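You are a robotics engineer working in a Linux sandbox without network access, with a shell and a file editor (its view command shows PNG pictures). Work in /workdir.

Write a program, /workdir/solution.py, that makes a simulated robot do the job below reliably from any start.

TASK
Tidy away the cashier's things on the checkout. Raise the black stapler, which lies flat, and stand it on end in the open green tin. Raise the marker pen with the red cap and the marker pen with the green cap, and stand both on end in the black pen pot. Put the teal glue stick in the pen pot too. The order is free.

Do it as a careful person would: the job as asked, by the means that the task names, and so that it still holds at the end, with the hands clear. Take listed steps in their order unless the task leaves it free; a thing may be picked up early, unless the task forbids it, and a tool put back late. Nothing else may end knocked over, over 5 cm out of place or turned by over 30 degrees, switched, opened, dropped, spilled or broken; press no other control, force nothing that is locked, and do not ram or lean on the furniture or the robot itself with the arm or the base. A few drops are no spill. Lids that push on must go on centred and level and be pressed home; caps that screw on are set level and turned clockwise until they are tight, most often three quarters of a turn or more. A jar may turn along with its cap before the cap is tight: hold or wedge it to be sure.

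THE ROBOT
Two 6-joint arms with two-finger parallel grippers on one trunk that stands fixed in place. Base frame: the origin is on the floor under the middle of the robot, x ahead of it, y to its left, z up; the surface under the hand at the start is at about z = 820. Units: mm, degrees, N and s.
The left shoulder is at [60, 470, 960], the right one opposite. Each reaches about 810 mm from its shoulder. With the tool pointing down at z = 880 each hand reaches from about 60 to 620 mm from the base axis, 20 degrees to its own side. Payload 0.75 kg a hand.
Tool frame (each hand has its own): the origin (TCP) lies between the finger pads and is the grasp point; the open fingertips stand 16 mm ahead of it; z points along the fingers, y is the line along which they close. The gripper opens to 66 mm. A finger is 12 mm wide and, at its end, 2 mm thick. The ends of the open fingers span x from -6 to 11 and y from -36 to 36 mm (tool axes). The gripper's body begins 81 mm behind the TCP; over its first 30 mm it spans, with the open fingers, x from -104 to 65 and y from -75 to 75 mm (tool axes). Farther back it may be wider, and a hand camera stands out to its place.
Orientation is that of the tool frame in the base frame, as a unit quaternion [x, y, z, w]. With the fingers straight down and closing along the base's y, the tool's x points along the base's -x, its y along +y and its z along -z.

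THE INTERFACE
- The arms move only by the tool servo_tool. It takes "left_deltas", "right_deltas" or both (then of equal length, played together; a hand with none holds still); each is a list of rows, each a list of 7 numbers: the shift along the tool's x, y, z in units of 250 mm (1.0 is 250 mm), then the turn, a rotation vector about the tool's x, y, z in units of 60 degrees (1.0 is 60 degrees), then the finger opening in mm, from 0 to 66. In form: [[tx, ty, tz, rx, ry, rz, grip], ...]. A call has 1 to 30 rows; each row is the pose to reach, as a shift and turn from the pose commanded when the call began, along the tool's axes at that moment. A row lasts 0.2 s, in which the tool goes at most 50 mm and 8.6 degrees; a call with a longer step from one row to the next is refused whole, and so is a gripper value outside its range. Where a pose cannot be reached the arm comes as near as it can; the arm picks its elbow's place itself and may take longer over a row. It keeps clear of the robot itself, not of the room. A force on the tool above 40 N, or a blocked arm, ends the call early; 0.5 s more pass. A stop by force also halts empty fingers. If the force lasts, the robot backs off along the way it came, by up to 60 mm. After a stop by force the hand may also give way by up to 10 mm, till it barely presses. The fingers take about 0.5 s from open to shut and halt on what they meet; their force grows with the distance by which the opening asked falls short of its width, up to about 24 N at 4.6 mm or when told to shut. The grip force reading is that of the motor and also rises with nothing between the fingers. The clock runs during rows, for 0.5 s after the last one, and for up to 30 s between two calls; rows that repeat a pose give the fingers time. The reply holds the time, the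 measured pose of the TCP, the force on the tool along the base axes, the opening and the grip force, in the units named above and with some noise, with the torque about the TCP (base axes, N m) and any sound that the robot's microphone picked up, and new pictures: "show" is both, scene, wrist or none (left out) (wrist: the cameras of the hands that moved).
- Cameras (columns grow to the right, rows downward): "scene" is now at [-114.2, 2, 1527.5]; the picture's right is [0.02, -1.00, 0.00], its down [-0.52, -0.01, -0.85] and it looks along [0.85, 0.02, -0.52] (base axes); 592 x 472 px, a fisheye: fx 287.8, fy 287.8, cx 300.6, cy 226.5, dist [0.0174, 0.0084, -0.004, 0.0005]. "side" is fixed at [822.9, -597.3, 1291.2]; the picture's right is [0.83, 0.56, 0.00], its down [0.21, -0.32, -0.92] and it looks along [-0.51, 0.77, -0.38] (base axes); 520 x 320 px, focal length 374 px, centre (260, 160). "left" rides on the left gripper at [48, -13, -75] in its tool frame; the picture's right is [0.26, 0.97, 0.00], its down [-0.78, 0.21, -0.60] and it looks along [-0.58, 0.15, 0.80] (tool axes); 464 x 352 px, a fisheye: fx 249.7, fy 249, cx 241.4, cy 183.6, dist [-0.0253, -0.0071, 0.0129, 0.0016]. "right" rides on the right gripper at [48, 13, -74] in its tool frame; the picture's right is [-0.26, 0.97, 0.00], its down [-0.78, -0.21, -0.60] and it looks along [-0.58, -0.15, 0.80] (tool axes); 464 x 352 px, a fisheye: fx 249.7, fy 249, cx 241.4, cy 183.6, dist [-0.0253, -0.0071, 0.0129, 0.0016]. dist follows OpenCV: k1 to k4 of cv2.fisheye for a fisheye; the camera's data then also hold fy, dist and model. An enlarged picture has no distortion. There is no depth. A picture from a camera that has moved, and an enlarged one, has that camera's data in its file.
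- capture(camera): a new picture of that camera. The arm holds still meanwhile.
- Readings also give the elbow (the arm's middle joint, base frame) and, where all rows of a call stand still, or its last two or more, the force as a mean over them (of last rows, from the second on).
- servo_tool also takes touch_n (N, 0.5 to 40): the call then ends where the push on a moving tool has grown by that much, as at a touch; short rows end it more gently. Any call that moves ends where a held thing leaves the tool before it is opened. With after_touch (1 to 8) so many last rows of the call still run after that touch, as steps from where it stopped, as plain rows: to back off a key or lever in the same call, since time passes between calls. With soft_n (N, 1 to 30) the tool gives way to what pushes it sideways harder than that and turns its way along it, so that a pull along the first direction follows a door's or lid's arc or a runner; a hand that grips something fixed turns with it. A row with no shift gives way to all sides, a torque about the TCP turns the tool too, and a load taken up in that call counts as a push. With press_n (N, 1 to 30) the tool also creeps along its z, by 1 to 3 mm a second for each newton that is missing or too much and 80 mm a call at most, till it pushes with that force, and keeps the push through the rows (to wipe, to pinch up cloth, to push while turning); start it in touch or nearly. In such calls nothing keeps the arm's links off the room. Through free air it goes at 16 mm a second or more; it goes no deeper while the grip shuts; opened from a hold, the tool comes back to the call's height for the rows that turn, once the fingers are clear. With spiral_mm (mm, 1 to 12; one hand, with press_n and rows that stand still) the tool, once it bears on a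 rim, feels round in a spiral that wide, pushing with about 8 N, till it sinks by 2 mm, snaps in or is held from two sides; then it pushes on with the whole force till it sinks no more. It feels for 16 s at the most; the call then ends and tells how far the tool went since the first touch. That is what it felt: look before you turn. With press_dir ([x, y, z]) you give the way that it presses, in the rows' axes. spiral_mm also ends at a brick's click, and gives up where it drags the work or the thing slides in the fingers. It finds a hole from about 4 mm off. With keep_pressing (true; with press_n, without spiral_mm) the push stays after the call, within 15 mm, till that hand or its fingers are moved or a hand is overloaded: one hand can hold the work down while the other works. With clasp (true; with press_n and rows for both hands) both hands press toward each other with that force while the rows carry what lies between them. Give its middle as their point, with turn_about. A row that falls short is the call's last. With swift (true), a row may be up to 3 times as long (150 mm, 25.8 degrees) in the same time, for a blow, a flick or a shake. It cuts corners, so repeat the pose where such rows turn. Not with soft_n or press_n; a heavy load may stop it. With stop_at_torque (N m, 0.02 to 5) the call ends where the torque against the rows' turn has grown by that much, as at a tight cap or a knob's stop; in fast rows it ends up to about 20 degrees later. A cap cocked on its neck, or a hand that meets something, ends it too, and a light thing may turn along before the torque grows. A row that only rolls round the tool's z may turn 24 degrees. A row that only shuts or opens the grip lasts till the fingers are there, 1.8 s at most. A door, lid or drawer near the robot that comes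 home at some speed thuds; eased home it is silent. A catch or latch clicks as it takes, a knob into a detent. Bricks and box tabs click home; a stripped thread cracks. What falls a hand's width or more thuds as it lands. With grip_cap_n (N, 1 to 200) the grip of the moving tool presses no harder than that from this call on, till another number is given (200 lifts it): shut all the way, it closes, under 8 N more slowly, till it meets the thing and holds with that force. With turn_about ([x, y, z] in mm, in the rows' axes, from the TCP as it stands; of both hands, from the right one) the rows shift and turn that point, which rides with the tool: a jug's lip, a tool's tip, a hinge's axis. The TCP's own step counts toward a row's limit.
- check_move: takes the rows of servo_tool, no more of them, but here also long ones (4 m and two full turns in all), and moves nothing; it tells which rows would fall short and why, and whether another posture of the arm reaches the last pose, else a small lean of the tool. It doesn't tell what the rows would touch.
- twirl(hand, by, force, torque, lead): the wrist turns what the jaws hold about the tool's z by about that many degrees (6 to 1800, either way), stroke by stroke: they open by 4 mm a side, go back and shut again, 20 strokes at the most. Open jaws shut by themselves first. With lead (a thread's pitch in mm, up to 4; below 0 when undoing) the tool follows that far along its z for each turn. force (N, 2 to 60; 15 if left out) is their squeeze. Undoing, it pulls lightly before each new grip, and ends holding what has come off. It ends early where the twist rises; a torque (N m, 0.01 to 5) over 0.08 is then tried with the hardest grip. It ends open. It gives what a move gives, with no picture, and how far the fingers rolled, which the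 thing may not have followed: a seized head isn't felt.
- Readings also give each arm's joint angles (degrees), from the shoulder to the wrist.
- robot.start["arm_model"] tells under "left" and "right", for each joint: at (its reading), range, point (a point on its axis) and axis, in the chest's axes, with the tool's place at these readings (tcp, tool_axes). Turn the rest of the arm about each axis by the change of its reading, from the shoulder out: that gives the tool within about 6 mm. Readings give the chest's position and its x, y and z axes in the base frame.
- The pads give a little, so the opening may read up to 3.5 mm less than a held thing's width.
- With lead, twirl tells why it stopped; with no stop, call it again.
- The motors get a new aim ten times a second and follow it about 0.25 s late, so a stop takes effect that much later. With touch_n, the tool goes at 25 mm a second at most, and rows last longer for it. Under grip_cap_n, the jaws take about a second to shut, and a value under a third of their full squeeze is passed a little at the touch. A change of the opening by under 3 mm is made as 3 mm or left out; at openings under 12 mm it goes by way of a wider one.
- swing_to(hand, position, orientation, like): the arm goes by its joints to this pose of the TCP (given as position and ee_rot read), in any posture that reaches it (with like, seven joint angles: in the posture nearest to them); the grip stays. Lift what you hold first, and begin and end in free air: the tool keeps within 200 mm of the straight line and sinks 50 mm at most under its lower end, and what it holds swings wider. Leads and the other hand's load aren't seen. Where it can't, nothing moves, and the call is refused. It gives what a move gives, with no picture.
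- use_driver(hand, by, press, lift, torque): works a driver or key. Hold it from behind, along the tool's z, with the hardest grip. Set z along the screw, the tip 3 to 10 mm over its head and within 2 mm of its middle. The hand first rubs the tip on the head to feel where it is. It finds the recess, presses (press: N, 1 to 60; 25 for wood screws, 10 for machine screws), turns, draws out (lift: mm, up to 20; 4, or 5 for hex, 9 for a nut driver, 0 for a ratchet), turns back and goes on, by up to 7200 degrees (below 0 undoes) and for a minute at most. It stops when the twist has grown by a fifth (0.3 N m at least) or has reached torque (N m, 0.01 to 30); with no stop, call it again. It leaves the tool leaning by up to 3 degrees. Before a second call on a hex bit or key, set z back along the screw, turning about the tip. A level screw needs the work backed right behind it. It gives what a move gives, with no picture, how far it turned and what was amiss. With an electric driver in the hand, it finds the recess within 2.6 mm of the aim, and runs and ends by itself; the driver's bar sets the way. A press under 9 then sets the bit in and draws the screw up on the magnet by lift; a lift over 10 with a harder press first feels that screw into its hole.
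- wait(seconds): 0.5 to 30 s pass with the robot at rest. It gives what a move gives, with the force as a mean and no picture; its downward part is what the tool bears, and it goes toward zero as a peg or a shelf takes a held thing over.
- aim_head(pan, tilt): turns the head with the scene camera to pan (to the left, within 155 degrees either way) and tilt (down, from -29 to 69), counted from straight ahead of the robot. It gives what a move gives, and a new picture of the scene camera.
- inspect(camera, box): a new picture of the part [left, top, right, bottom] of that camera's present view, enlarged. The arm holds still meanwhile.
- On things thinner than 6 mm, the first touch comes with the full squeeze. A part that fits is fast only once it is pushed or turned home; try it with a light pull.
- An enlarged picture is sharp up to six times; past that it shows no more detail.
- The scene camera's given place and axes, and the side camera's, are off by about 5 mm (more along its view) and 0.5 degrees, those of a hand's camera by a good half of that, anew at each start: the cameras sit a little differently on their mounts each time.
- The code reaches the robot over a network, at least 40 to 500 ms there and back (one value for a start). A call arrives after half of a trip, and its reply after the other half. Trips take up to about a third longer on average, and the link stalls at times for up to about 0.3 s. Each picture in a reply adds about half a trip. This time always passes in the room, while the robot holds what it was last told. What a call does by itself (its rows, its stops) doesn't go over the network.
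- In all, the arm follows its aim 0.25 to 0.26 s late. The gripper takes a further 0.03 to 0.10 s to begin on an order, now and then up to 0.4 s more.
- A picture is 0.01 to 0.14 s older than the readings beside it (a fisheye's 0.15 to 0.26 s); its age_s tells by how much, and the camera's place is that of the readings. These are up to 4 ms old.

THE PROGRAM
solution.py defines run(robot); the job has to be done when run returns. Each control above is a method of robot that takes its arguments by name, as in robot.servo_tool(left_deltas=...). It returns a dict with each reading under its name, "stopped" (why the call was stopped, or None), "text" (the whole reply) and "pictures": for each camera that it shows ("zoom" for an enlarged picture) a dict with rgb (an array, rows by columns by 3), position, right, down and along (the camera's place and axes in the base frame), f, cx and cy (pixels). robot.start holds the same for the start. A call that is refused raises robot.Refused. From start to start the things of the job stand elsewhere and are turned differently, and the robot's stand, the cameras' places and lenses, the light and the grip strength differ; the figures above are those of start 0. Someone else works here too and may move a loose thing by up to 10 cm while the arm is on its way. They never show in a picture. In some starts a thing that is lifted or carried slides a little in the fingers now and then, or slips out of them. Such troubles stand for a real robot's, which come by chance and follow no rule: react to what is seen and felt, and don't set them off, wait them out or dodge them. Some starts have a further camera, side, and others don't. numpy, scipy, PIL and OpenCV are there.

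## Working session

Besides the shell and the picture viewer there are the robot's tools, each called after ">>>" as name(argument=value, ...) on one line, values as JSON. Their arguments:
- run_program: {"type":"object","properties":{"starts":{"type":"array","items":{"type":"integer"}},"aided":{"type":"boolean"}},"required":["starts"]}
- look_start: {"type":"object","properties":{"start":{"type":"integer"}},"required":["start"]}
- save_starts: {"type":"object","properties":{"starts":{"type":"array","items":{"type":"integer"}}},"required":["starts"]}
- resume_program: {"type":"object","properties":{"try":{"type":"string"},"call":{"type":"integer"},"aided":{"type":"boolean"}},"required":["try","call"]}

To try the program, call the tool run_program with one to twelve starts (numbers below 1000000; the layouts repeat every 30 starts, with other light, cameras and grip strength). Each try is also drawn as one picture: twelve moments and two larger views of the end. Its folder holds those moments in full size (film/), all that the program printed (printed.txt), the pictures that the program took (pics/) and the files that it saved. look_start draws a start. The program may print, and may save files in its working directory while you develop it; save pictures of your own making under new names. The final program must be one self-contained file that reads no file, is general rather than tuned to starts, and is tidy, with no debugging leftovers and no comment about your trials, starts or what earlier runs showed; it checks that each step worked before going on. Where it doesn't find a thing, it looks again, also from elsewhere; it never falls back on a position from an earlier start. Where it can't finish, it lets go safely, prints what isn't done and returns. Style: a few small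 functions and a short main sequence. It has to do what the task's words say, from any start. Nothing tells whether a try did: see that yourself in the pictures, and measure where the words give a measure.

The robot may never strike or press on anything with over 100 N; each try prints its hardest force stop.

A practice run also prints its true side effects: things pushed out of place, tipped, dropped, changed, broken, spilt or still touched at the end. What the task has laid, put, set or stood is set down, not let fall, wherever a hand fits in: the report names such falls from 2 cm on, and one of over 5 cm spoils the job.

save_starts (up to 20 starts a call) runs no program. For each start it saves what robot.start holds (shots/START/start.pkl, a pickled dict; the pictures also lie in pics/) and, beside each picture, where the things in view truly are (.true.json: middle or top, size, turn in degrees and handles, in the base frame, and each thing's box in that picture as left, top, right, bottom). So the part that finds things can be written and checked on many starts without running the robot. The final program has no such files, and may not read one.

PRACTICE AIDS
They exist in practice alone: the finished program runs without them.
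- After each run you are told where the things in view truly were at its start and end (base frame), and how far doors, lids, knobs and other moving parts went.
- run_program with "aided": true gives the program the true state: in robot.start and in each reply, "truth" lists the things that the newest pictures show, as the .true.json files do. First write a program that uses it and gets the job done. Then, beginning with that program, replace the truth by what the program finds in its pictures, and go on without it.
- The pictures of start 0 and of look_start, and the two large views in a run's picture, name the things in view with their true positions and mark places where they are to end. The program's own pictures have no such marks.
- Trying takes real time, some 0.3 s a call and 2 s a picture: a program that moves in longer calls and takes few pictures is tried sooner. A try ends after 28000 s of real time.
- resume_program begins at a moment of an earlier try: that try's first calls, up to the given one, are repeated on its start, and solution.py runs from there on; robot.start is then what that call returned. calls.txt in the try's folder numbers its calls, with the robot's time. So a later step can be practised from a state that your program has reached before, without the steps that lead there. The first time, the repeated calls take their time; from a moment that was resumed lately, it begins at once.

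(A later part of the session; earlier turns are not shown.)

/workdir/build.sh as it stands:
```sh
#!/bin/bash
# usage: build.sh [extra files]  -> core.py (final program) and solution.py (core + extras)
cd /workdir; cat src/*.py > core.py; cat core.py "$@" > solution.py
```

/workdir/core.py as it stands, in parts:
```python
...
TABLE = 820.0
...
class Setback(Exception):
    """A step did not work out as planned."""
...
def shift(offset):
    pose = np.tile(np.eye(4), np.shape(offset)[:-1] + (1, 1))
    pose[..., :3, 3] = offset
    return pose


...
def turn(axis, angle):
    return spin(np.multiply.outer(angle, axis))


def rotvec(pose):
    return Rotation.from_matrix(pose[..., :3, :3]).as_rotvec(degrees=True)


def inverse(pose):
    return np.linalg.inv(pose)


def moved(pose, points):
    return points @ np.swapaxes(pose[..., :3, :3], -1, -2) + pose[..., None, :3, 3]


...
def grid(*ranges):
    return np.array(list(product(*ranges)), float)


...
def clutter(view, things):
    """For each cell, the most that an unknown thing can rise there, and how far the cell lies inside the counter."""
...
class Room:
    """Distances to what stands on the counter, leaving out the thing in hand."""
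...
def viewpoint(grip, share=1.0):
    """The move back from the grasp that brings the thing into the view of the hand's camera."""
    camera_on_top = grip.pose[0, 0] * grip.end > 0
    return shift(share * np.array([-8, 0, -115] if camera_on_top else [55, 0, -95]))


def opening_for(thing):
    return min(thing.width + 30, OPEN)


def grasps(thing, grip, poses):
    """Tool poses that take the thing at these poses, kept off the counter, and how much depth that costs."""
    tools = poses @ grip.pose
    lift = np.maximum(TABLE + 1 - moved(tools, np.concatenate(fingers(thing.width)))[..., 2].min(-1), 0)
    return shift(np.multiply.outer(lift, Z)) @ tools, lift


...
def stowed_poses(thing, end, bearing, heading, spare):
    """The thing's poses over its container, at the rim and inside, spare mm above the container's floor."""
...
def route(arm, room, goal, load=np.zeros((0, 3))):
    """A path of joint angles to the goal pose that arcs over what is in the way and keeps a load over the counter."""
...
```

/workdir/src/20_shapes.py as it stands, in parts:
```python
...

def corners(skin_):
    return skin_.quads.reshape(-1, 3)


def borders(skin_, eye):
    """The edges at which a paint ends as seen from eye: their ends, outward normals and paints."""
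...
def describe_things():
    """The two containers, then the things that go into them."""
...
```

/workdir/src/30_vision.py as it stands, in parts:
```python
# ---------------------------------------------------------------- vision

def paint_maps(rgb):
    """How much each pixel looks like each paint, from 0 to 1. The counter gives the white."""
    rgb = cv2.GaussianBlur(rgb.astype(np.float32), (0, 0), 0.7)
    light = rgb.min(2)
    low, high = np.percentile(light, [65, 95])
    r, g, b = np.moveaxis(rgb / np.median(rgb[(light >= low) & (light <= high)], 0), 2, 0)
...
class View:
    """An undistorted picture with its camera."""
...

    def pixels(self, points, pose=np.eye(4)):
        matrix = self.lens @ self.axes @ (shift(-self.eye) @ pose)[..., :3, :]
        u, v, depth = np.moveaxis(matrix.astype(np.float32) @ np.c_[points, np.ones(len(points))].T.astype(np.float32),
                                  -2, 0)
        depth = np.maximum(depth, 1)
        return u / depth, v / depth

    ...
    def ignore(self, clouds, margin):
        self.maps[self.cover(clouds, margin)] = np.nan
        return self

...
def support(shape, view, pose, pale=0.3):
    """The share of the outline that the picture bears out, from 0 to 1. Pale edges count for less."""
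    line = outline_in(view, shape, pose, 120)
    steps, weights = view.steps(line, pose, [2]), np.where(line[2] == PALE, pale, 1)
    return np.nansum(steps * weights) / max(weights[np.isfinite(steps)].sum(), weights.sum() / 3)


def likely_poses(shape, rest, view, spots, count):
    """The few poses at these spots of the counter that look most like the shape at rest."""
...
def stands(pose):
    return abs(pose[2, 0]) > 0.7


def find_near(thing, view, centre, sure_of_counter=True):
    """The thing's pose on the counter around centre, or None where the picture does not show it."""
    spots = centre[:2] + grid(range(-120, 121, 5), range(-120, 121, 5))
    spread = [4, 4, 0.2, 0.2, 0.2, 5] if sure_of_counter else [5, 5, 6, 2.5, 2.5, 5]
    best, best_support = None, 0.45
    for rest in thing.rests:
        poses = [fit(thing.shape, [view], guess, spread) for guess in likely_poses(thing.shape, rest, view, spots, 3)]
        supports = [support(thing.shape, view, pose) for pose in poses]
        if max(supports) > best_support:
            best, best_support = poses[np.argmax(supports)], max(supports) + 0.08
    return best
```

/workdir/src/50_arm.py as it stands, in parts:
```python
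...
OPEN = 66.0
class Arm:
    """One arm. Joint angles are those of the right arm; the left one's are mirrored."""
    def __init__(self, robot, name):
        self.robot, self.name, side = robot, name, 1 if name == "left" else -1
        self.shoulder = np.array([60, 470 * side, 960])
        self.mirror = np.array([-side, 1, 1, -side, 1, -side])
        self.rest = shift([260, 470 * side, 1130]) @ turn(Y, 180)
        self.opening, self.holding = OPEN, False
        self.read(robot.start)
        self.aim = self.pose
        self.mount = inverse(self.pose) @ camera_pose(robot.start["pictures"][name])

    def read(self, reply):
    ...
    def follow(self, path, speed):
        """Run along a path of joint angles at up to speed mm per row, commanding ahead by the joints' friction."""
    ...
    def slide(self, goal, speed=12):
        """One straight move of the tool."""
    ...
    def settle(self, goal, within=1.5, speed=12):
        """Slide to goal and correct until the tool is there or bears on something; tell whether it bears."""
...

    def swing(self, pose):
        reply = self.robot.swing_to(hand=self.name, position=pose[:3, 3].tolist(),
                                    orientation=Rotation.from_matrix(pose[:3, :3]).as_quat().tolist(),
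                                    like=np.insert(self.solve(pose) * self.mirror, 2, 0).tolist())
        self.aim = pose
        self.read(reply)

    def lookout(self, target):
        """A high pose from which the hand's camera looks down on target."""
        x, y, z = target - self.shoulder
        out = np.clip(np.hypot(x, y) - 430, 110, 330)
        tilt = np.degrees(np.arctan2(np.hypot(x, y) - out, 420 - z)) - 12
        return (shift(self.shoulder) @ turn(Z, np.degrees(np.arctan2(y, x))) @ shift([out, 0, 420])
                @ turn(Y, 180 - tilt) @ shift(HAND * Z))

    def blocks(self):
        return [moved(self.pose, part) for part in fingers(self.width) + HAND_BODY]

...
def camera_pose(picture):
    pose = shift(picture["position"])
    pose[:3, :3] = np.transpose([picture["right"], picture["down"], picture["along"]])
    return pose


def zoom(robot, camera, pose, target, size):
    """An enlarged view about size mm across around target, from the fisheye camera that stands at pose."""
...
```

```bash
cd /workdir && python - <<'E'
import re
p='src/20_shapes.py';s=open(p).read()
s=s.replace('''def corners(skin_):
    return skin_.quads.reshape(-1, 3)


''','')
open(p,'w').write(s)
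p='src/30_vision.py';s=open(p).read()
a=s.index('def find_near');
s=s[:a]+'''def find_near(thing, view, centre, sure_of_counter=True):
    """The support for the thing's likeliest pose on the counter around centre, and that pose."""
    spots = centre[:2] + grid(range(-120, 121, 5), range(-120, 121, 5))
    spread = [4, 4, 0.2, 0.2, 0.2, 5] if sure_of_counter else [5, 5, 6, 2.5, 2.5, 5]
    found = []
    for rank, rest in enumerate(thing.rests):
        for guess in likely_poses(thing.shape, rest, view, spots, 3):
            pose = fit(thing.shape, [view], guess, spread)
            found.append(Sighting(support(thing.shape, view, pose) - 0.08 * min(rank, 1), pose))
    return max(found, key=lambda sighting: sighting.support)


'''
s=s.replace('def find_near(thing, view, centre, sure_of_counter=True):\n    """The support for the thing\'s likeliest pose on the counter around centre, and that pose."""','def find_near(thing, view, centre, sure_of_counter=True):\n    """The thing\'s likeliest pose on the counter around centre."""')
s=s.replace('''# ---------------------------------------------------------------- vision

''','''# ---------------------------------------------------------------- vision

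Sighting = namedtuple("Sighting", "support pose")
CONVINCING = 0.45


''')
s=s.replace('''    def pixels(self, points''','''    def move(self, correction):
        self.eye, self.axes = moved(correction, self.eye[None])[0], self.axes @ correction[:3, :3].T

    def pixels(self, points''')
open(p,'w').write(s)
p='src/50_arm.py';s=open(p).read()
s=s.replace("self.opening, self.holding = OPEN, False","self.opening = OPEN")
s=s.replace('''    def swing(self, pose):''','''    def holds(self):
        return self.opening == 0 and self.width > 6

    def swing(self, pose):''')
open(p,'w').write(s)
E
cat > src/70_job.py <<'E'
# ---------------------------------------------------------------- looking round

COUNTER_MIDDLE = np.array([450, 0, TABLE + 30])
COUNTER_SPOTS = grid(range(200, 800, 7), range(-760, 761, 7))
COUNTER_TILES = grid((330, 520, 700), range(-500, 501, 200), [TABLE])


class Cell:
    """The robot and what it knows of the counter."""

    def __init__(self, robot):
        self.robot, self.things, self.clutter = robot, describe_things(), None
        self.arms = [Arm(robot, "left"), Arm(robot, "right")]
        for arm in self.arms:
            arm.swing(arm.rest)
        self.head = camera_pose(robot.aim_head(pan=0, tilt=45)["pictures"]["scene"])

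    def other(self, arm):
        return self.arms[arm is self.arms[0]]

    def look(self, target, size):
        view = zoom(self.robot, "scene", self.head, target, size)
        return view.ignore([block_ for arm in self.arms for block_ in arm.blocks()], 4)

    def room(self, without=None):
        return Room(*self.clutter, [t for t in self.things if t is not without and t.pose is not None])


def sightings(cell, thing, wide):
    """Batches of ever wider searches for the thing: where it was, where it seems to be, everywhere, from the hands."""
    def at(spot):
        return find_near(thing, cell.look(spot, 360), spot)

    if thing.pose is not None:
        yield [at(thing.pose[:3, 3])]
    yield [at(pose[:3, 3]) for rest in thing.rests for pose in likely_poses(thing.shape, rest, wide, COUNTER_SPOTS, 2)]
    yield [at(spot) for spot in COUNTER_TILES]


def survey(cell):
    """Find all that is not stowed yet, and map what else stands on the counter."""
    wide = zoom(cell.robot, "scene", cell.head, COUNTER_MIDDLE, 1250)
    for thing in cell.things:
        if not thing.stowed:
            found = (max(batch, key=lambda sighting: sighting.support) for batch in sightings(cell, thing, wide))
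            thing.pose = next((sighting.pose for sighting in found if sighting.support > CONVINCING), None)
    cell.clutter = clutter(wide, cell.things)


# ---------------------------------------------------------------- handling

def displacement(before, after):
    """The shift and, for a thing that lies, the turn on the counter between two of its poses."""
    swivel = 0 if stands(before) else np.degrees(np.angle(complex(*after[:2, 0]) / complex(*before[:2, 0])))
    return shift(after[:3, 3]) @ turn(Z, swivel) @ shift(-before[:3, 3])


def pick(room, thing, plan):
    """Close in on the thing under the eye of the hand's camera, grip it and raise it."""
    arm, centre = plan.arm, thing.pose[:3, 3]
    arm.opening = opening_for(thing)
    arm.follow(route(arm, room, plan.grasp @ viewpoint(plan.grip)), 45)
    seen = find_near(thing, arm.look(centre, 330), centre, sure_of_counter=False)
    change = displacement(thing.pose, seen.pose)
    if (seen.support < CONVINCING or stands(seen.pose) != stands(thing.pose)
            or np.linalg.norm(seen.pose[:3, 3] - centre) > 35 or abs(rotvec(change)[2]) > 14):
        raise Setback("it is not where it was")
    arm.settle(change @ plan.grasp @ viewpoint(plan.grip, 0.45), within=4)
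    view = arm.look(seen.pose[:3, 3], 260)
    pose = fit(thing.shape, [view], seen.pose, [3, 3, 3, 1.5, 1.5, 1.5])
    if support(thing.shape, view, pose) < CONVINCING - 0.1:
        raise Setback("it is not where it was")
    arm.settle(displacement(thing.pose, pose) @ plan.grasp)
    arm.grip(0)
    if not -7 < arm.width - thing.width < 6:
        arm.grip(opening_for(thing))
        raise Setback("the fingers missed it")
    arm.slide(shift(40 * Z) @ arm.pose)


def carry(arm, room, thing, grip, pose):
    arm.follow(route(arm, room, pose @ grip.pose, moved(inverse(grip.pose), thing.points)), 35)


def set_down(arm, room, thing, grip, pose):
    """Put the thing back on the counter at this pose."""
    tool = grasps(thing, grip, pose)[0]
    carry(arm, room, thing, grip, shift(45 * Z) @ tool @ inverse(grip.pose))
    arm.settle(shift(-10 * Z) @ tool, speed=8)
    arm.grip(opening_for(thing))
    thing.pose = pose
    arm.slide(tool @ viewpoint(grip, 0.6))


def measure_grip(cell, arm, thing, grip):
    """The grip as the head and the free hand see it, with the container as their common mark."""
    home = thing.home
    target = (home.pose[:3, 3] + arm.pose[:3, 3]) / 2
    front, side = cell.look(target, 380), cell.other(arm).look(target, 420)
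    seen = find_near(home, front, home.pose[:3, 3])
    if seen.support < CONVINCING - 0.1:
        raise Setback(f"the {home.name} is out of sight")
    home.pose = seen.pose
    side.move(home.pose @ inverse(fit(home.shape, [side], home.pose, [5, 5, 5, 2.5, 2.5, 2.5], side.eye)))
    side.ignore(arm.blocks(), 4)
    pose = fit(thing.shape, [front, side], arm.pose @ inverse(grip.pose), [7, 7, 7, 5, 5, 5], arm.pose[:3, 3])
    return grip._replace(pose=inverse(pose) @ arm.pose)


def stow(cell, room, thing, plan):
    """Line the thing up over its container, lower it to the floor and let go."""
    arm, grip, helper = plan.arm, plan.grip, cell.other(plan.arm)
    carry(arm, room, thing, grip, stowed_poses(thing, grip.end, *plan.goal)[0])
    helper.swing(helper.lookout(thing.home.pose[:3, 3]))
    for stage in 0, 1:
        grip = measure_grip(cell, arm, thing, grip)
        arm.settle(stowed_poses(thing, grip.end, *plan.goal)[stage] @ grip.pose)
    grip = measure_grip(cell, arm, thing, grip)
    _, entry, inside = stowed_poses(thing, grip.end, *plan.goal) @ grip.pose
    arm.settle(entry)
    arm.settle(shift(-30 * Z) @ entry, within=3, speed=8)
    arm.settle(inside, within=2, speed=8)
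    if arm.pose[2, 3] > inside[2, 3] + 12:
        arm.slide(shift(20 * Z) @ entry)
        raise Setback(f"it does not go down into the {thing.home.name}")
    arm.grip(arm.width + 10)
    thing.pose, thing.stowed = arm.pose @ inverse(grip.pose), True
    arm.slide(shift(70 * Z) @ arm.pose)


def park(cell):
    room = cell.room()
    for arm in cell.arms:
        if np.linalg.norm((arm.pose - arm.rest)[:3, 3]) > 40:
            arm.follow(route(arm, room, arm.rest), 45)
            arm.swing(arm.rest)


def tidy(cell, thing):
    """One attempt at getting the thing into its container."""
    if thing.pose is None or thing.home.pose is None:
        raise Setback("it or its container is not to be seen")
    room = cell.room(without=thing)
    plan = make_plan(cell, room, thing)[1]
    if plan is None:
        raise Setback("neither hand finds a way")
    try:
        pick(room, thing, plan)
        if plan.relay:
            set_down(plan.arm, room, thing, plan.grip, plan.goal)
        else:
            stow(cell, room, thing, plan)
    finally:
        if plan.arm.holds():
            set_down(plan.arm, room, thing, plan.grip, plan.grasp @ inverse(plan.grip.pose))
        park(cell)


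def run(robot):
    cell = Cell(robot)
    jobs = [thing for thing in cell.things if thing.home]
    for _ in range(12):
        survey(cell)
        waiting = [thing for thing in jobs if not thing.stowed]
        if not waiting:
            break
        thing = min(waiting, key=lambda t: t.setbacks // 2)
        try:
            tidy(cell, thing)
        except Setback as setback:
            print(f"{thing.name}: {setback}")
            thing.setbacks += 1
    for thing in jobs:
        print(f"{thing.name}: {'in' if thing.stowed else 'NOT in'} the {thing.home.name}")
E
cat > devwrap.py <<'E'


# ================================================================ DEV WRAPPER (not part of the final program)
import pickle, traceback, time as _time
np.set_printoptions(precision=1, suppress=True, linewidth=200)
LOG, EV, NOW = [], [], {'clock': 0.0, 'truth': None}
_out = open('dev.txt', 'w')
def note(*a):
    print('%6.1f c%d' % (NOW['clock'], len(LOG)), *a, file=_out, flush=True)
class Spy:
    def __init__(s, r): s.r = r; s.start = dict(r.start); s.Refused = r.Refused; NOW['truth'] = s.start.pop('truth', None)
    def __getattr__(s, name):
        def call(**kw):
            r = dict(getattr(s.r, name)(**kw)); truth = r.pop('truth', None)
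            NOW['clock'] = r.get('clock', NOW['clock'])
            if truth and r.get('pictures'): NOW['truth'] = truth
            LOG.append(dict(name=name, kw=kw, r={k: v for k, v in r.items() if k != 'pictures'}, truth=truth if r.get('pictures') else None))
            for p in (r.get('pictures') or {}).values(): p['call'] = len(LOG)
            if r.get('stopped'): note('STOP', r['stopped'])
            if 'ound' in r.get('text', '') and 'thud' in r.get('text', ''): note('SOUND', r['text'][-200:])
            return r
        return call
_vinit = View.__init__
def _vi(s, p): _vinit(s, p); s.call = p.get('call')
View.__init__ = _vi
def _vd(v): return dict(call=v.call, eye=v.eye, axes=v.axes, lens=v.lens, nan=np.packbits(np.isnan(v.maps[..., 1])))
def _name(shape):
    return next(t.name for t in NOW['cell'].things if t.shape is shape)
def _truth(name):
    T = NOW['truth'] or []
    key = {'green tin': ('coffee tin', 'grounds tin'), 'pen pot': ('pen pot',), 'red marker': ('marker pen',), 'green marker': ('marker pen',)}.get(name, (name,))
    return [t for t in T if t['name'] in key]
def _cmp(name, pose):
    c = [t for t in _truth(name) if 'centre' in t]
    if not c: return ''
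    t = min(c, key=lambda t: np.linalg.norm(pose[:3, 3] - t['centre']))
    return 'err %s tilt %s yaw %s' % (pose[:3, 3] - t['centre'], t.get('tilt'), t.get('yaw'))
_fit, _depth = fit, [0]
def fit(shape, views, guess, spread, pivot=None):
    pose = _fit(shape, views, guess, spread, pivot)
    if not _depth[0]:
        n = _name(shape); su = [support(shape, v, pose) for v in views]
        EV.append(dict(kind='fit', name=n, views=[_vd(v) for v in views], guess=guess, spread=spread, pivot=pivot, pose=pose, sup=su, truth=_truth(n), arms=[(a.pose, a.width) for a in NOW['cell'].arms]))
        note('  fit#%d' % (len(EV) - 1), n, 'd', (pose - guess)[:3, 3], 'rot', rotvec(pose @ inverse(guess)), 'sup', np.round(su, 2).tolist(), _cmp(n, pose))
    return pose
_find_near = find_near
def find_near(thing, view, centre, sure_of_counter=True):
    _depth[0] += 1; s = _find_near(thing, view, centre, sure_of_counter); _depth[0] -= 1
    EV.append(dict(kind='find', name=thing.name, views=[_vd(view)], centre=centre, sure=sure_of_counter, pose=s.pose, sup=[s.support], truth=_truth(thing.name), arms=[(a.pose, a.width) for a in NOW['cell'].arms]))
    note('  find#%d' % (len(EV) - 1), thing.name, s.pose[:3, 3], 'd', s.pose[:3, 3] - centre, 'x', s.pose[:3, 0] * 10, 'sup %.2f' % s.support, _cmp(thing.name, s.pose))
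    return s
_make_plan = make_plan
def make_plan(cell, room, thing):
    t0 = _time.time(); cost, p = _make_plan(cell, room, thing)
    EV.append(dict(kind='plan', name=thing.name, things=[(t.pose, t.stowed) for t in cell.things], clutter=[np.float16(a) for a in cell.clutter], head=cell.head))
    if p: note('PLAN#%d' % (len(EV) - 1), thing.name, p.arm.name, 'cost %.1f e%+d s%d t%d %s' % (cost, p.grip.end, abs(p.grip.pose[0, 3]), round(np.degrees(np.arcsin(-p.grip.pose[0, 2] * p.grip.end))), 'A' if p.grip.pose[0, 0] * p.grip.end > 0 else 'B'), 'RELAY %s' % p.goal[:3, 3] if p.relay else p.goal, '%.1fs' % (_time.time() - t0))
    return cost, p
_settle = Arm.settle
def _st(s, goal, *a, **k):
    n = len(LOG); b = _settle(s, goal, *a, **k)
    note('  settle', s.name[0], 'n', len(LOG) - n, 'goal', goal[:3, 3], 'err', (s.pose - goal)[:3, 3], 'rot %.1f' % np.linalg.norm(rotvec(inverse(goal) @ s.pose)), 'above %.1f' % (s.pose - s.aim)[2, 3], 'BEAR' if b else '', 'F', LOG[-1]['r'].get(s.name + '_wrist_force'), 'w', s.width)
    return b
Arm.settle = _st
_grip = Arm.grip
def _gr(s, o):
    _grip(s, o); note('  grip', s.name[0], '%.0f' % o, 'w', s.width, 'f', LOG[-1]['r'].get(s.name + '_grasp_force'))
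Arm.grip = _gr
_cinit = Cell.__init__
def _ci(s, r): NOW['cell'] = s; _cinit(s, r)
Cell.__init__ = _ci
_run = run
def run(robot):
    try: _run(Spy(robot))
    except BaseException:
        note(traceback.format_exc()); raise
    finally: note('END'); pickle.dump((LOG, EV), open('log.pkl', 'wb'))
E
./build.sh devwrap.py && python -c "
import solution" && rm -f dev.txt; cat runs/012_start2/pics/004_zoom.json | head -40; head -12 runs/012_start2/calls.txt; python -c "
import pickle
L=pickle.load(open('runs/012_start2/log.pkl','rb'))
print(L[0]['r']['text']); print(L[0]['r'].keys()); print(L[2]['r']['truth'][:3]); print(L[4]['r']['pictures']['zoom']['rgb'].shape)"
```

```text
{"position": [-123.2, -0.0, 1506.4], "right": [-0.0009, -1.0, 0.0], "down": [-0.7077, 0.0007, -0.7065], "along": [0.7065, -0.0007, -0.7077], "f": 421.2, "cx": 60.0, "cy": 250.1, "age_s": 0.225}1 1.4 s swing_to
2 2.8 s swing_to
3 4.1 s aim_head
4 4.4 s inspect
5 4.6 s inspect
6 4.9 s inspect
7 5.3 s inspect
8 5.5 s inspect
9 5.8 s inspect
10 6.1 s inspect
11 6.3 s inspect
clock: 1.4
left_position: [396.0, 469.9, 1100.9]
left_ee_rot: [-0.001, 1.0, 0.001, -0.006]
left_wrist_force: [-1.0, 1.3, 0.2]
left_moment: [-0.08, 0.07, -0.04]
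left_gripper_width: 65.9
left_grasp_force: 0.0
left_joint angles: [0.1, -3.5, 0.0, 86.3, -0.1, 97.9, 0.2]
left_elbow: [100.9, 469.8, 1263.0]
right_position: [265.8, -468.5, 1126.3]
right_ee_rot: [-0.001, 1.0, -0.001, -0.007]
right_wrist_force: [12.2, 1.4, 7.9]
right_moment: [0.06, -0.47, -0.04]
right_gripper_width: 65.9
right_grasp_force: 0.0
right_joint angles: [0.5, -26.9, 0.0, 103.1, -0.1, 104.6, 0.4]
right_elbow: [-23.0, -470.9, 1254.0]
chest position: [-0.1, 0.0, 959.8]
chest axes: [[1.0, -0.0001, 0.0], [0.0001, 1.0, 0.0], [0.0, 0.0, 1.0]]
head pan, tilt: [9.9, 31.1]
dict_keys(['stopped', 'text', 'clock', 'left_position', 'left_ee_rot', 'left_wrist_force', 'left_moment', 'left_gripper_width', 'left_grasp_force', 'left_joint angles', 'left_elbow', 'right_position', 'right_ee_rot', 'right_wrist_force', 'right_moment', 'right_gripper_width', 'right_grasp_force', 'right_joint angles', 'right_elbow', 'chest position', 'chest axes', 'head pan, tilt', 'truth', 'pictures'])
[{'name': 'stapler', 'centre': [396.0, 14.0, 836.0], 'size': [150.0, 38.0, 32.0], 'yaw': 166.0, 'tilt': 0, 'foot_top_z': [820.0, 852.0]}, {'name': 'grounds tin', 'top': [703.0, -170.0, 824.0], 'size': [63.0, 63.0], 'yaw': -148.0}, {'name': 'marker pen', 'centre': [312.0, 169.0, 829.0], 'size': [135.0, 20.0, 18.0], 'yaw': 124.0, 'tilt': 0, 'foot_top_z': [820.0, 838.0]}]
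(592, 592, 3)
```

>>> run_program(starts=[0,3,4,5], aided=true)

```text
start 0: the program ran to its end; ended at 433 s after 441 calls; force stops 2, the hardest at 43 N; side effects: pot of pens was pushed out of place; picture: runs/013_start0/film.png
truly, at the start (base frame, mm): stapler middle [484.0, 264.0, 836.0], turned 57.0 degrees; marker pen middle [370.0, 255.0, 829.0], turned -82.0 degrees; pot of pens top [436.0, -7.0, 824.0], turned 14.0 degrees; marker pen middle [591.0, -138.0, 829.0], turned -95.0 degrees; glue stick middle [432.0, -165.0, 868.0], turned -113.0 degrees; pen pot middle [436.0, -7.0, 869.0], turned 14.0 degrees; stapler arm middle [485.0, 265.0, 861.0], turned to -0.0 degrees (shut 0.0, open 9.0); coffee tin middle [590.0, 9.0, 875.0], turned -69.0 degrees
truly, at the end (base frame, mm): stapler middle [411.0, 483.0, 860.0], turned -176.0 degrees; marker pen middle [425.0, 74.0, 830.0], turned -114.0 degrees; pot of pens top [439.0, -33.0, 824.0], turned -54.0 degrees; marker pen middle [426.0, -25.0, 892.0], turned 48.0 degrees; glue stick middle [451.0, -25.0, 874.0], turned -119.0 degrees; pen pot middle [439.0, -33.0, 869.0], turned -54.0 degrees; coffee tin middle [588.0, 10.0, 875.0], turned -68.0 degrees; stapler arm middle [414.0, 486.0, 835.0], turned to -0.0 degrees (shut 0.0, open 9.0); produce bag roll middle [710.0, 255.0, 856.0], turned 39.0 degrees; snowman figure middle [628.0, 585.0, 987.0], turned 1.0 degrees; shoe polish jar middle [593.0, 467.0, 857.0], turned 1.0 degrees
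truly, parts that move: stapler arm turns from 0 (shut) to 9 (open) degrees: -0 at the start, -0 to -0 on the way, -0 at the end; checkout first door turns from 0 (shut) to 100 (open) degrees: 0 at the start, 0 to 0 on the way, 0 at the end; checkout second drawer slides from 0 (shut) to 640 (open) mm: 0 at the start, 0 to 0 on the way, 0 at the end
stapler: stopped in row 7 (left hand): the force on the tool passed its limit at 43 N (the readings are from after the stop)
stapler: it or its container is not to be seen
green marker: stopped in row 9 (left hand): the held thing left the tool
green marker: stopped in row 5 (right hand): the held thing left the tool
stapler: neither hand finds a way
stapler: neither hand finds a way
green marker: it or its container is not to be seen
green marker: it or its container is not to be seen
stapler: neither hand finds a way
stapler: neither hand finds a way
stapler: NOT in the green tin
glue stick: in the pen pot
red marker: in the pen pot
green marker: NOT in the pen pot

start 3: the program ran to its end; ended at 733 s after 426 calls; force stops 3, the hardest at 55 N; side effects: none; picture: runs/013_start3/film.png
truly, at the start (base frame, mm): stapler middle [465.0, 331.0, 836.0], turned 85.0 degrees; marker pen middle [315.0, 381.0, 829.0], turned -47.0 degrees; pot of pens top [381.0, -36.0, 824.0], turned 96.0 degrees; marker pen middle [525.0, -56.0, 829.0], turned -139.0 degrees; glue stick middle [580.0, -187.0, 868.0], turned -107.0 degrees; pen pot middle [381.0, -36.0, 869.0], turned 96.0 degrees; stapler arm middle [465.0, 332.0, 861.0], turned to -0.0 degrees (shut 0.0, open 9.0); coffee tin middle [567.0, 71.0, 875.0], turned 77.0 degrees; shoe polish jar middle [572.0, 516.0, 857.0], turned 3.0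 degrees; produce bag roll middle [697.0, 309.0, 856.0], turned 41.0 degrees
truly, at the end (base frame, mm): stapler middle [436.0, 416.0, 836.0], turned 100.0 degrees; grounds tin top [563.0, 73.0, 824.0], turned 76.0 degrees; marker pen middle [320.0, 379.0, 830.0], turned -52.0 degrees; pot of pens top [382.0, -33.0, 824.0], turned 96.0 degrees; marker pen middle [365.0, -29.0, 890.0], turned 134.0 degrees; glue stick middle [378.0, -11.0, 872.0], turned 16.0 degrees; stapler arm middle [436.0, 417.0, 861.0], turned to -0.0 degrees (shut 0.0, open 9.0); snowman figure middle [603.0, 636.0, 987.0], turned 3.0 degrees; shoe polish jar middle [572.0, 516.0, 857.0], turned 3.0 degrees; food tin middle [609.0, -499.0, 875.0], turned -67.0 degrees
truly, parts that move: stapler arm turns from 0 (shut) to 9 (open) degrees: -0 at the start, -0 to 6.9 on the way, -0 at the end; checkout second drawer slides from 0 (shut) to 640 (open) mm: 0 at the start, 0 to 0 on the way, 0 at the end; checkout first door turns from 0 (shut) to 100 (open) degrees: 0 at the start, 0 to 0 on the way, 0 at the end
stapler: it does not go down into the green tin
stapler: it does not go down into the green tin
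green marker: stopped in row 1 (left hand): the force on the tool passed its limit at 55 N (the readings are from after the stop)
green marker: stopped in row 1 (left hand): the force on the tool passed its limit at 49 N (the readings are from after the stop)
stapler: it does not go down into the green tin
stapler: it does not go down into the green tin
green marker: stopped in row 4 (left hand): the held thing left the tool
green marker: stopped in row 1 (left hand): the force on the tool passed its limit at 49 N (the readings are from after the stop)
stapler: it is not where it was
stapler: it is not where it was
stapler: NOT in the green tin
glue stick: in the pen pot
red marker: in the pen pot
green marker: NOT in the pen pot

start 4: the program ran to its end; ended at 445 s after 328 calls; force stops 2, the hardest at 54 N; side effects: grounds tin was pushed out of place; picture: runs/013_start4/film.png
truly, at the start (base frame, mm): stapler middle [405.0, 280.0, 836.0], turned 112.0 degrees; grounds tin top [631.0, 86.0, 824.0], turned -58.0 degrees; marker pen middle [302.0, 301.0, 829.0], turned -73.0 degrees; pot of pens top [395.0, 83.0, 824.0], turned -79.0 degrees; marker pen middle [497.0, -49.0, 829.0], turned 6.0 degrees; glue stick middle [454.0, -144.0, 868.0], turned 97.0 degrees; pen pot middle [395.0, 83.0, 869.0], turned -79.0 degrees; stapler arm middle [404.0, 281.0, 861.0], turned to -0.0 degrees (shut 0.0, open 9.0); food tin middle [580.0, -453.0, 875.0], turned -68.0 degrees; coffee tin middle [631.0, 86.0, 875.0], turned -58.0 degrees; food tin middle [604.0, -552.0, 875.0], turned -87.0 degrees; tea box middle [594.0, -322.0, 860.0], turned -75.0 degrees
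truly, at the end (base frame, mm): stapler middle [646.0, 25.0, 860.0], turned 122.0 degrees; grounds tin top [641.0, 138.0, 824.0], turned -47.0 degrees; marker pen middle [411.0, 77.0, 892.0], turned -140.0 degrees; pot of pens top [395.0, 84.0, 824.0], turned -78.0 degrees; marker pen middle [391.0, 64.0, 891.0], turned 108.0 degrees; glue stick middle [400.0, 105.0, 872.0], turned 96.0 degrees; food tin middle [580.0, -453.0, 875.0], turned -68.0 degrees; shoe polish jar middle [559.0, 562.0, 857.0], turned 3.0 degrees; snowman figure middle [592.0, 682.0, 987.0], turned 3.0 degrees; food tin middle [604.0, -552.0, 875.0], turned -87.0 degrees
truly, parts that move: stapler arm turns from 0 (shut) to 9 (open) degrees: -0 at the start, -0 to 7.3 on the way, -0 at the end; checkout first door turns from 0 (shut) to 100 (open) degrees: 0 at the start, 0 to 0 on the way, 0 at the end; checkout second drawer slides from 0 (shut) to 640 (open) mm: 0 at the start, 0 to 0 on the way, 0 at the end
stapler: it is not where it was
stapler: it does not go down into the green tin
green marker: stopped in row 5 (left hand): the force on the tool passed its limit at 40 N (the readings are from after the stop)
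green marker: stopped in row 5 (left hand): the force on the tool passed its limit at 54 N (the readings are from after the stop)
stapler: in the green tin
glue stick: in the pen pot
red marker: in the pen pot
green marker: in the pen pot

start 5: the program ran to its end; ended at 660 s after 403 calls; force stops 1, the hardest at 57 N; side effects: none; picture: runs/013_start5/film.png
truly, at the start (base frame, mm): stapler middle [346.0, 103.0, 836.0], turned -144.0 degrees; marker pen middle [293.0, 330.0, 829.0], turned 81.0 degrees; pot of pens top [270.0, -156.0, 824.0], turned -177.0 degrees; marker pen middle [558.0, -154.0, 829.0], turned 110.0 degrees; glue stick middle [438.0, -230.0, 868.0], turned -75.0 degrees; stapler arm middle [345.0, 102.0, 861.0], turned to -0.0 degrees (shut 0.0, open 9.0); pen pot middle [270.0, -156.0, 869.0], turned -177.0 degrees; pepper sauce bottle middle [581.0, -309.0, 902.0], turned -91.0 degrees; coffee tin middle [617.0, -4.0, 875.0], turned -157.0 degrees; tea box middle [550.0, -428.0, 860.0], turned -79.0 degrees
truly, at the end (base frame, mm): stapler middle [599.0, -15.0, 926.0], turned 116.0 degrees; grounds tin top [605.0, 1.0, 824.0], turned -159.0 degrees; marker pen middle [253.0, -170.0, 892.0], turned -71.0 degrees; pot of pens top [269.0, -158.0, 824.0], turned -176.0 degrees; marker pen middle [283.0, -169.0, 892.0], turned 170.0 degrees; glue stick middle [262.0, -137.0, 872.0], turned -28.0 degrees; food tin middle [529.0, -558.0, 875.0], turned -71.0 degrees; snowman figure middle [602.0, 574.0, 987.0], turned -1.0 degrees; tea box middle [550.0, -428.0, 860.0], turned -79.0 degrees; shoe polish jar middle [563.0, 457.0, 857.0], turned -1.0 degrees; pen pot middle [269.0, -158.0, 869.0],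 turned -176.0 degrees; food tin middle [548.0, -658.0, 875.0], turned -91.0 degrees; pepper sauce bottle middle [581.0, -309.0, 902.0], turned -91.0 degrees
truly, parts that move: stapler arm turns from 0 (shut) to 9 (open) degrees: -0 at the start, -0 to 5.5 on the way, -0 at the end; checkout first door turns from 0 (shut) to 100 (open) degrees: 0 at the start, 0 to 0 on the way, 0 at the end; checkout second drawer slides from 0 (shut) to 640 (open) mm: 0 at the start, 0 to 0 on the way, 0 at the end
stapler: it does not go down into the green tin
stapler: it does not go down into the green tin
red marker: stopped in row 1 (right hand): the force on the tool passed its limit at 57 N (the readings are from after the stop)
stapler: it does not go down into the green tin
stapler: in the green tin
glue stick: in the pen pot
red marker: in the pen pot
green marker: in the pen pot
```

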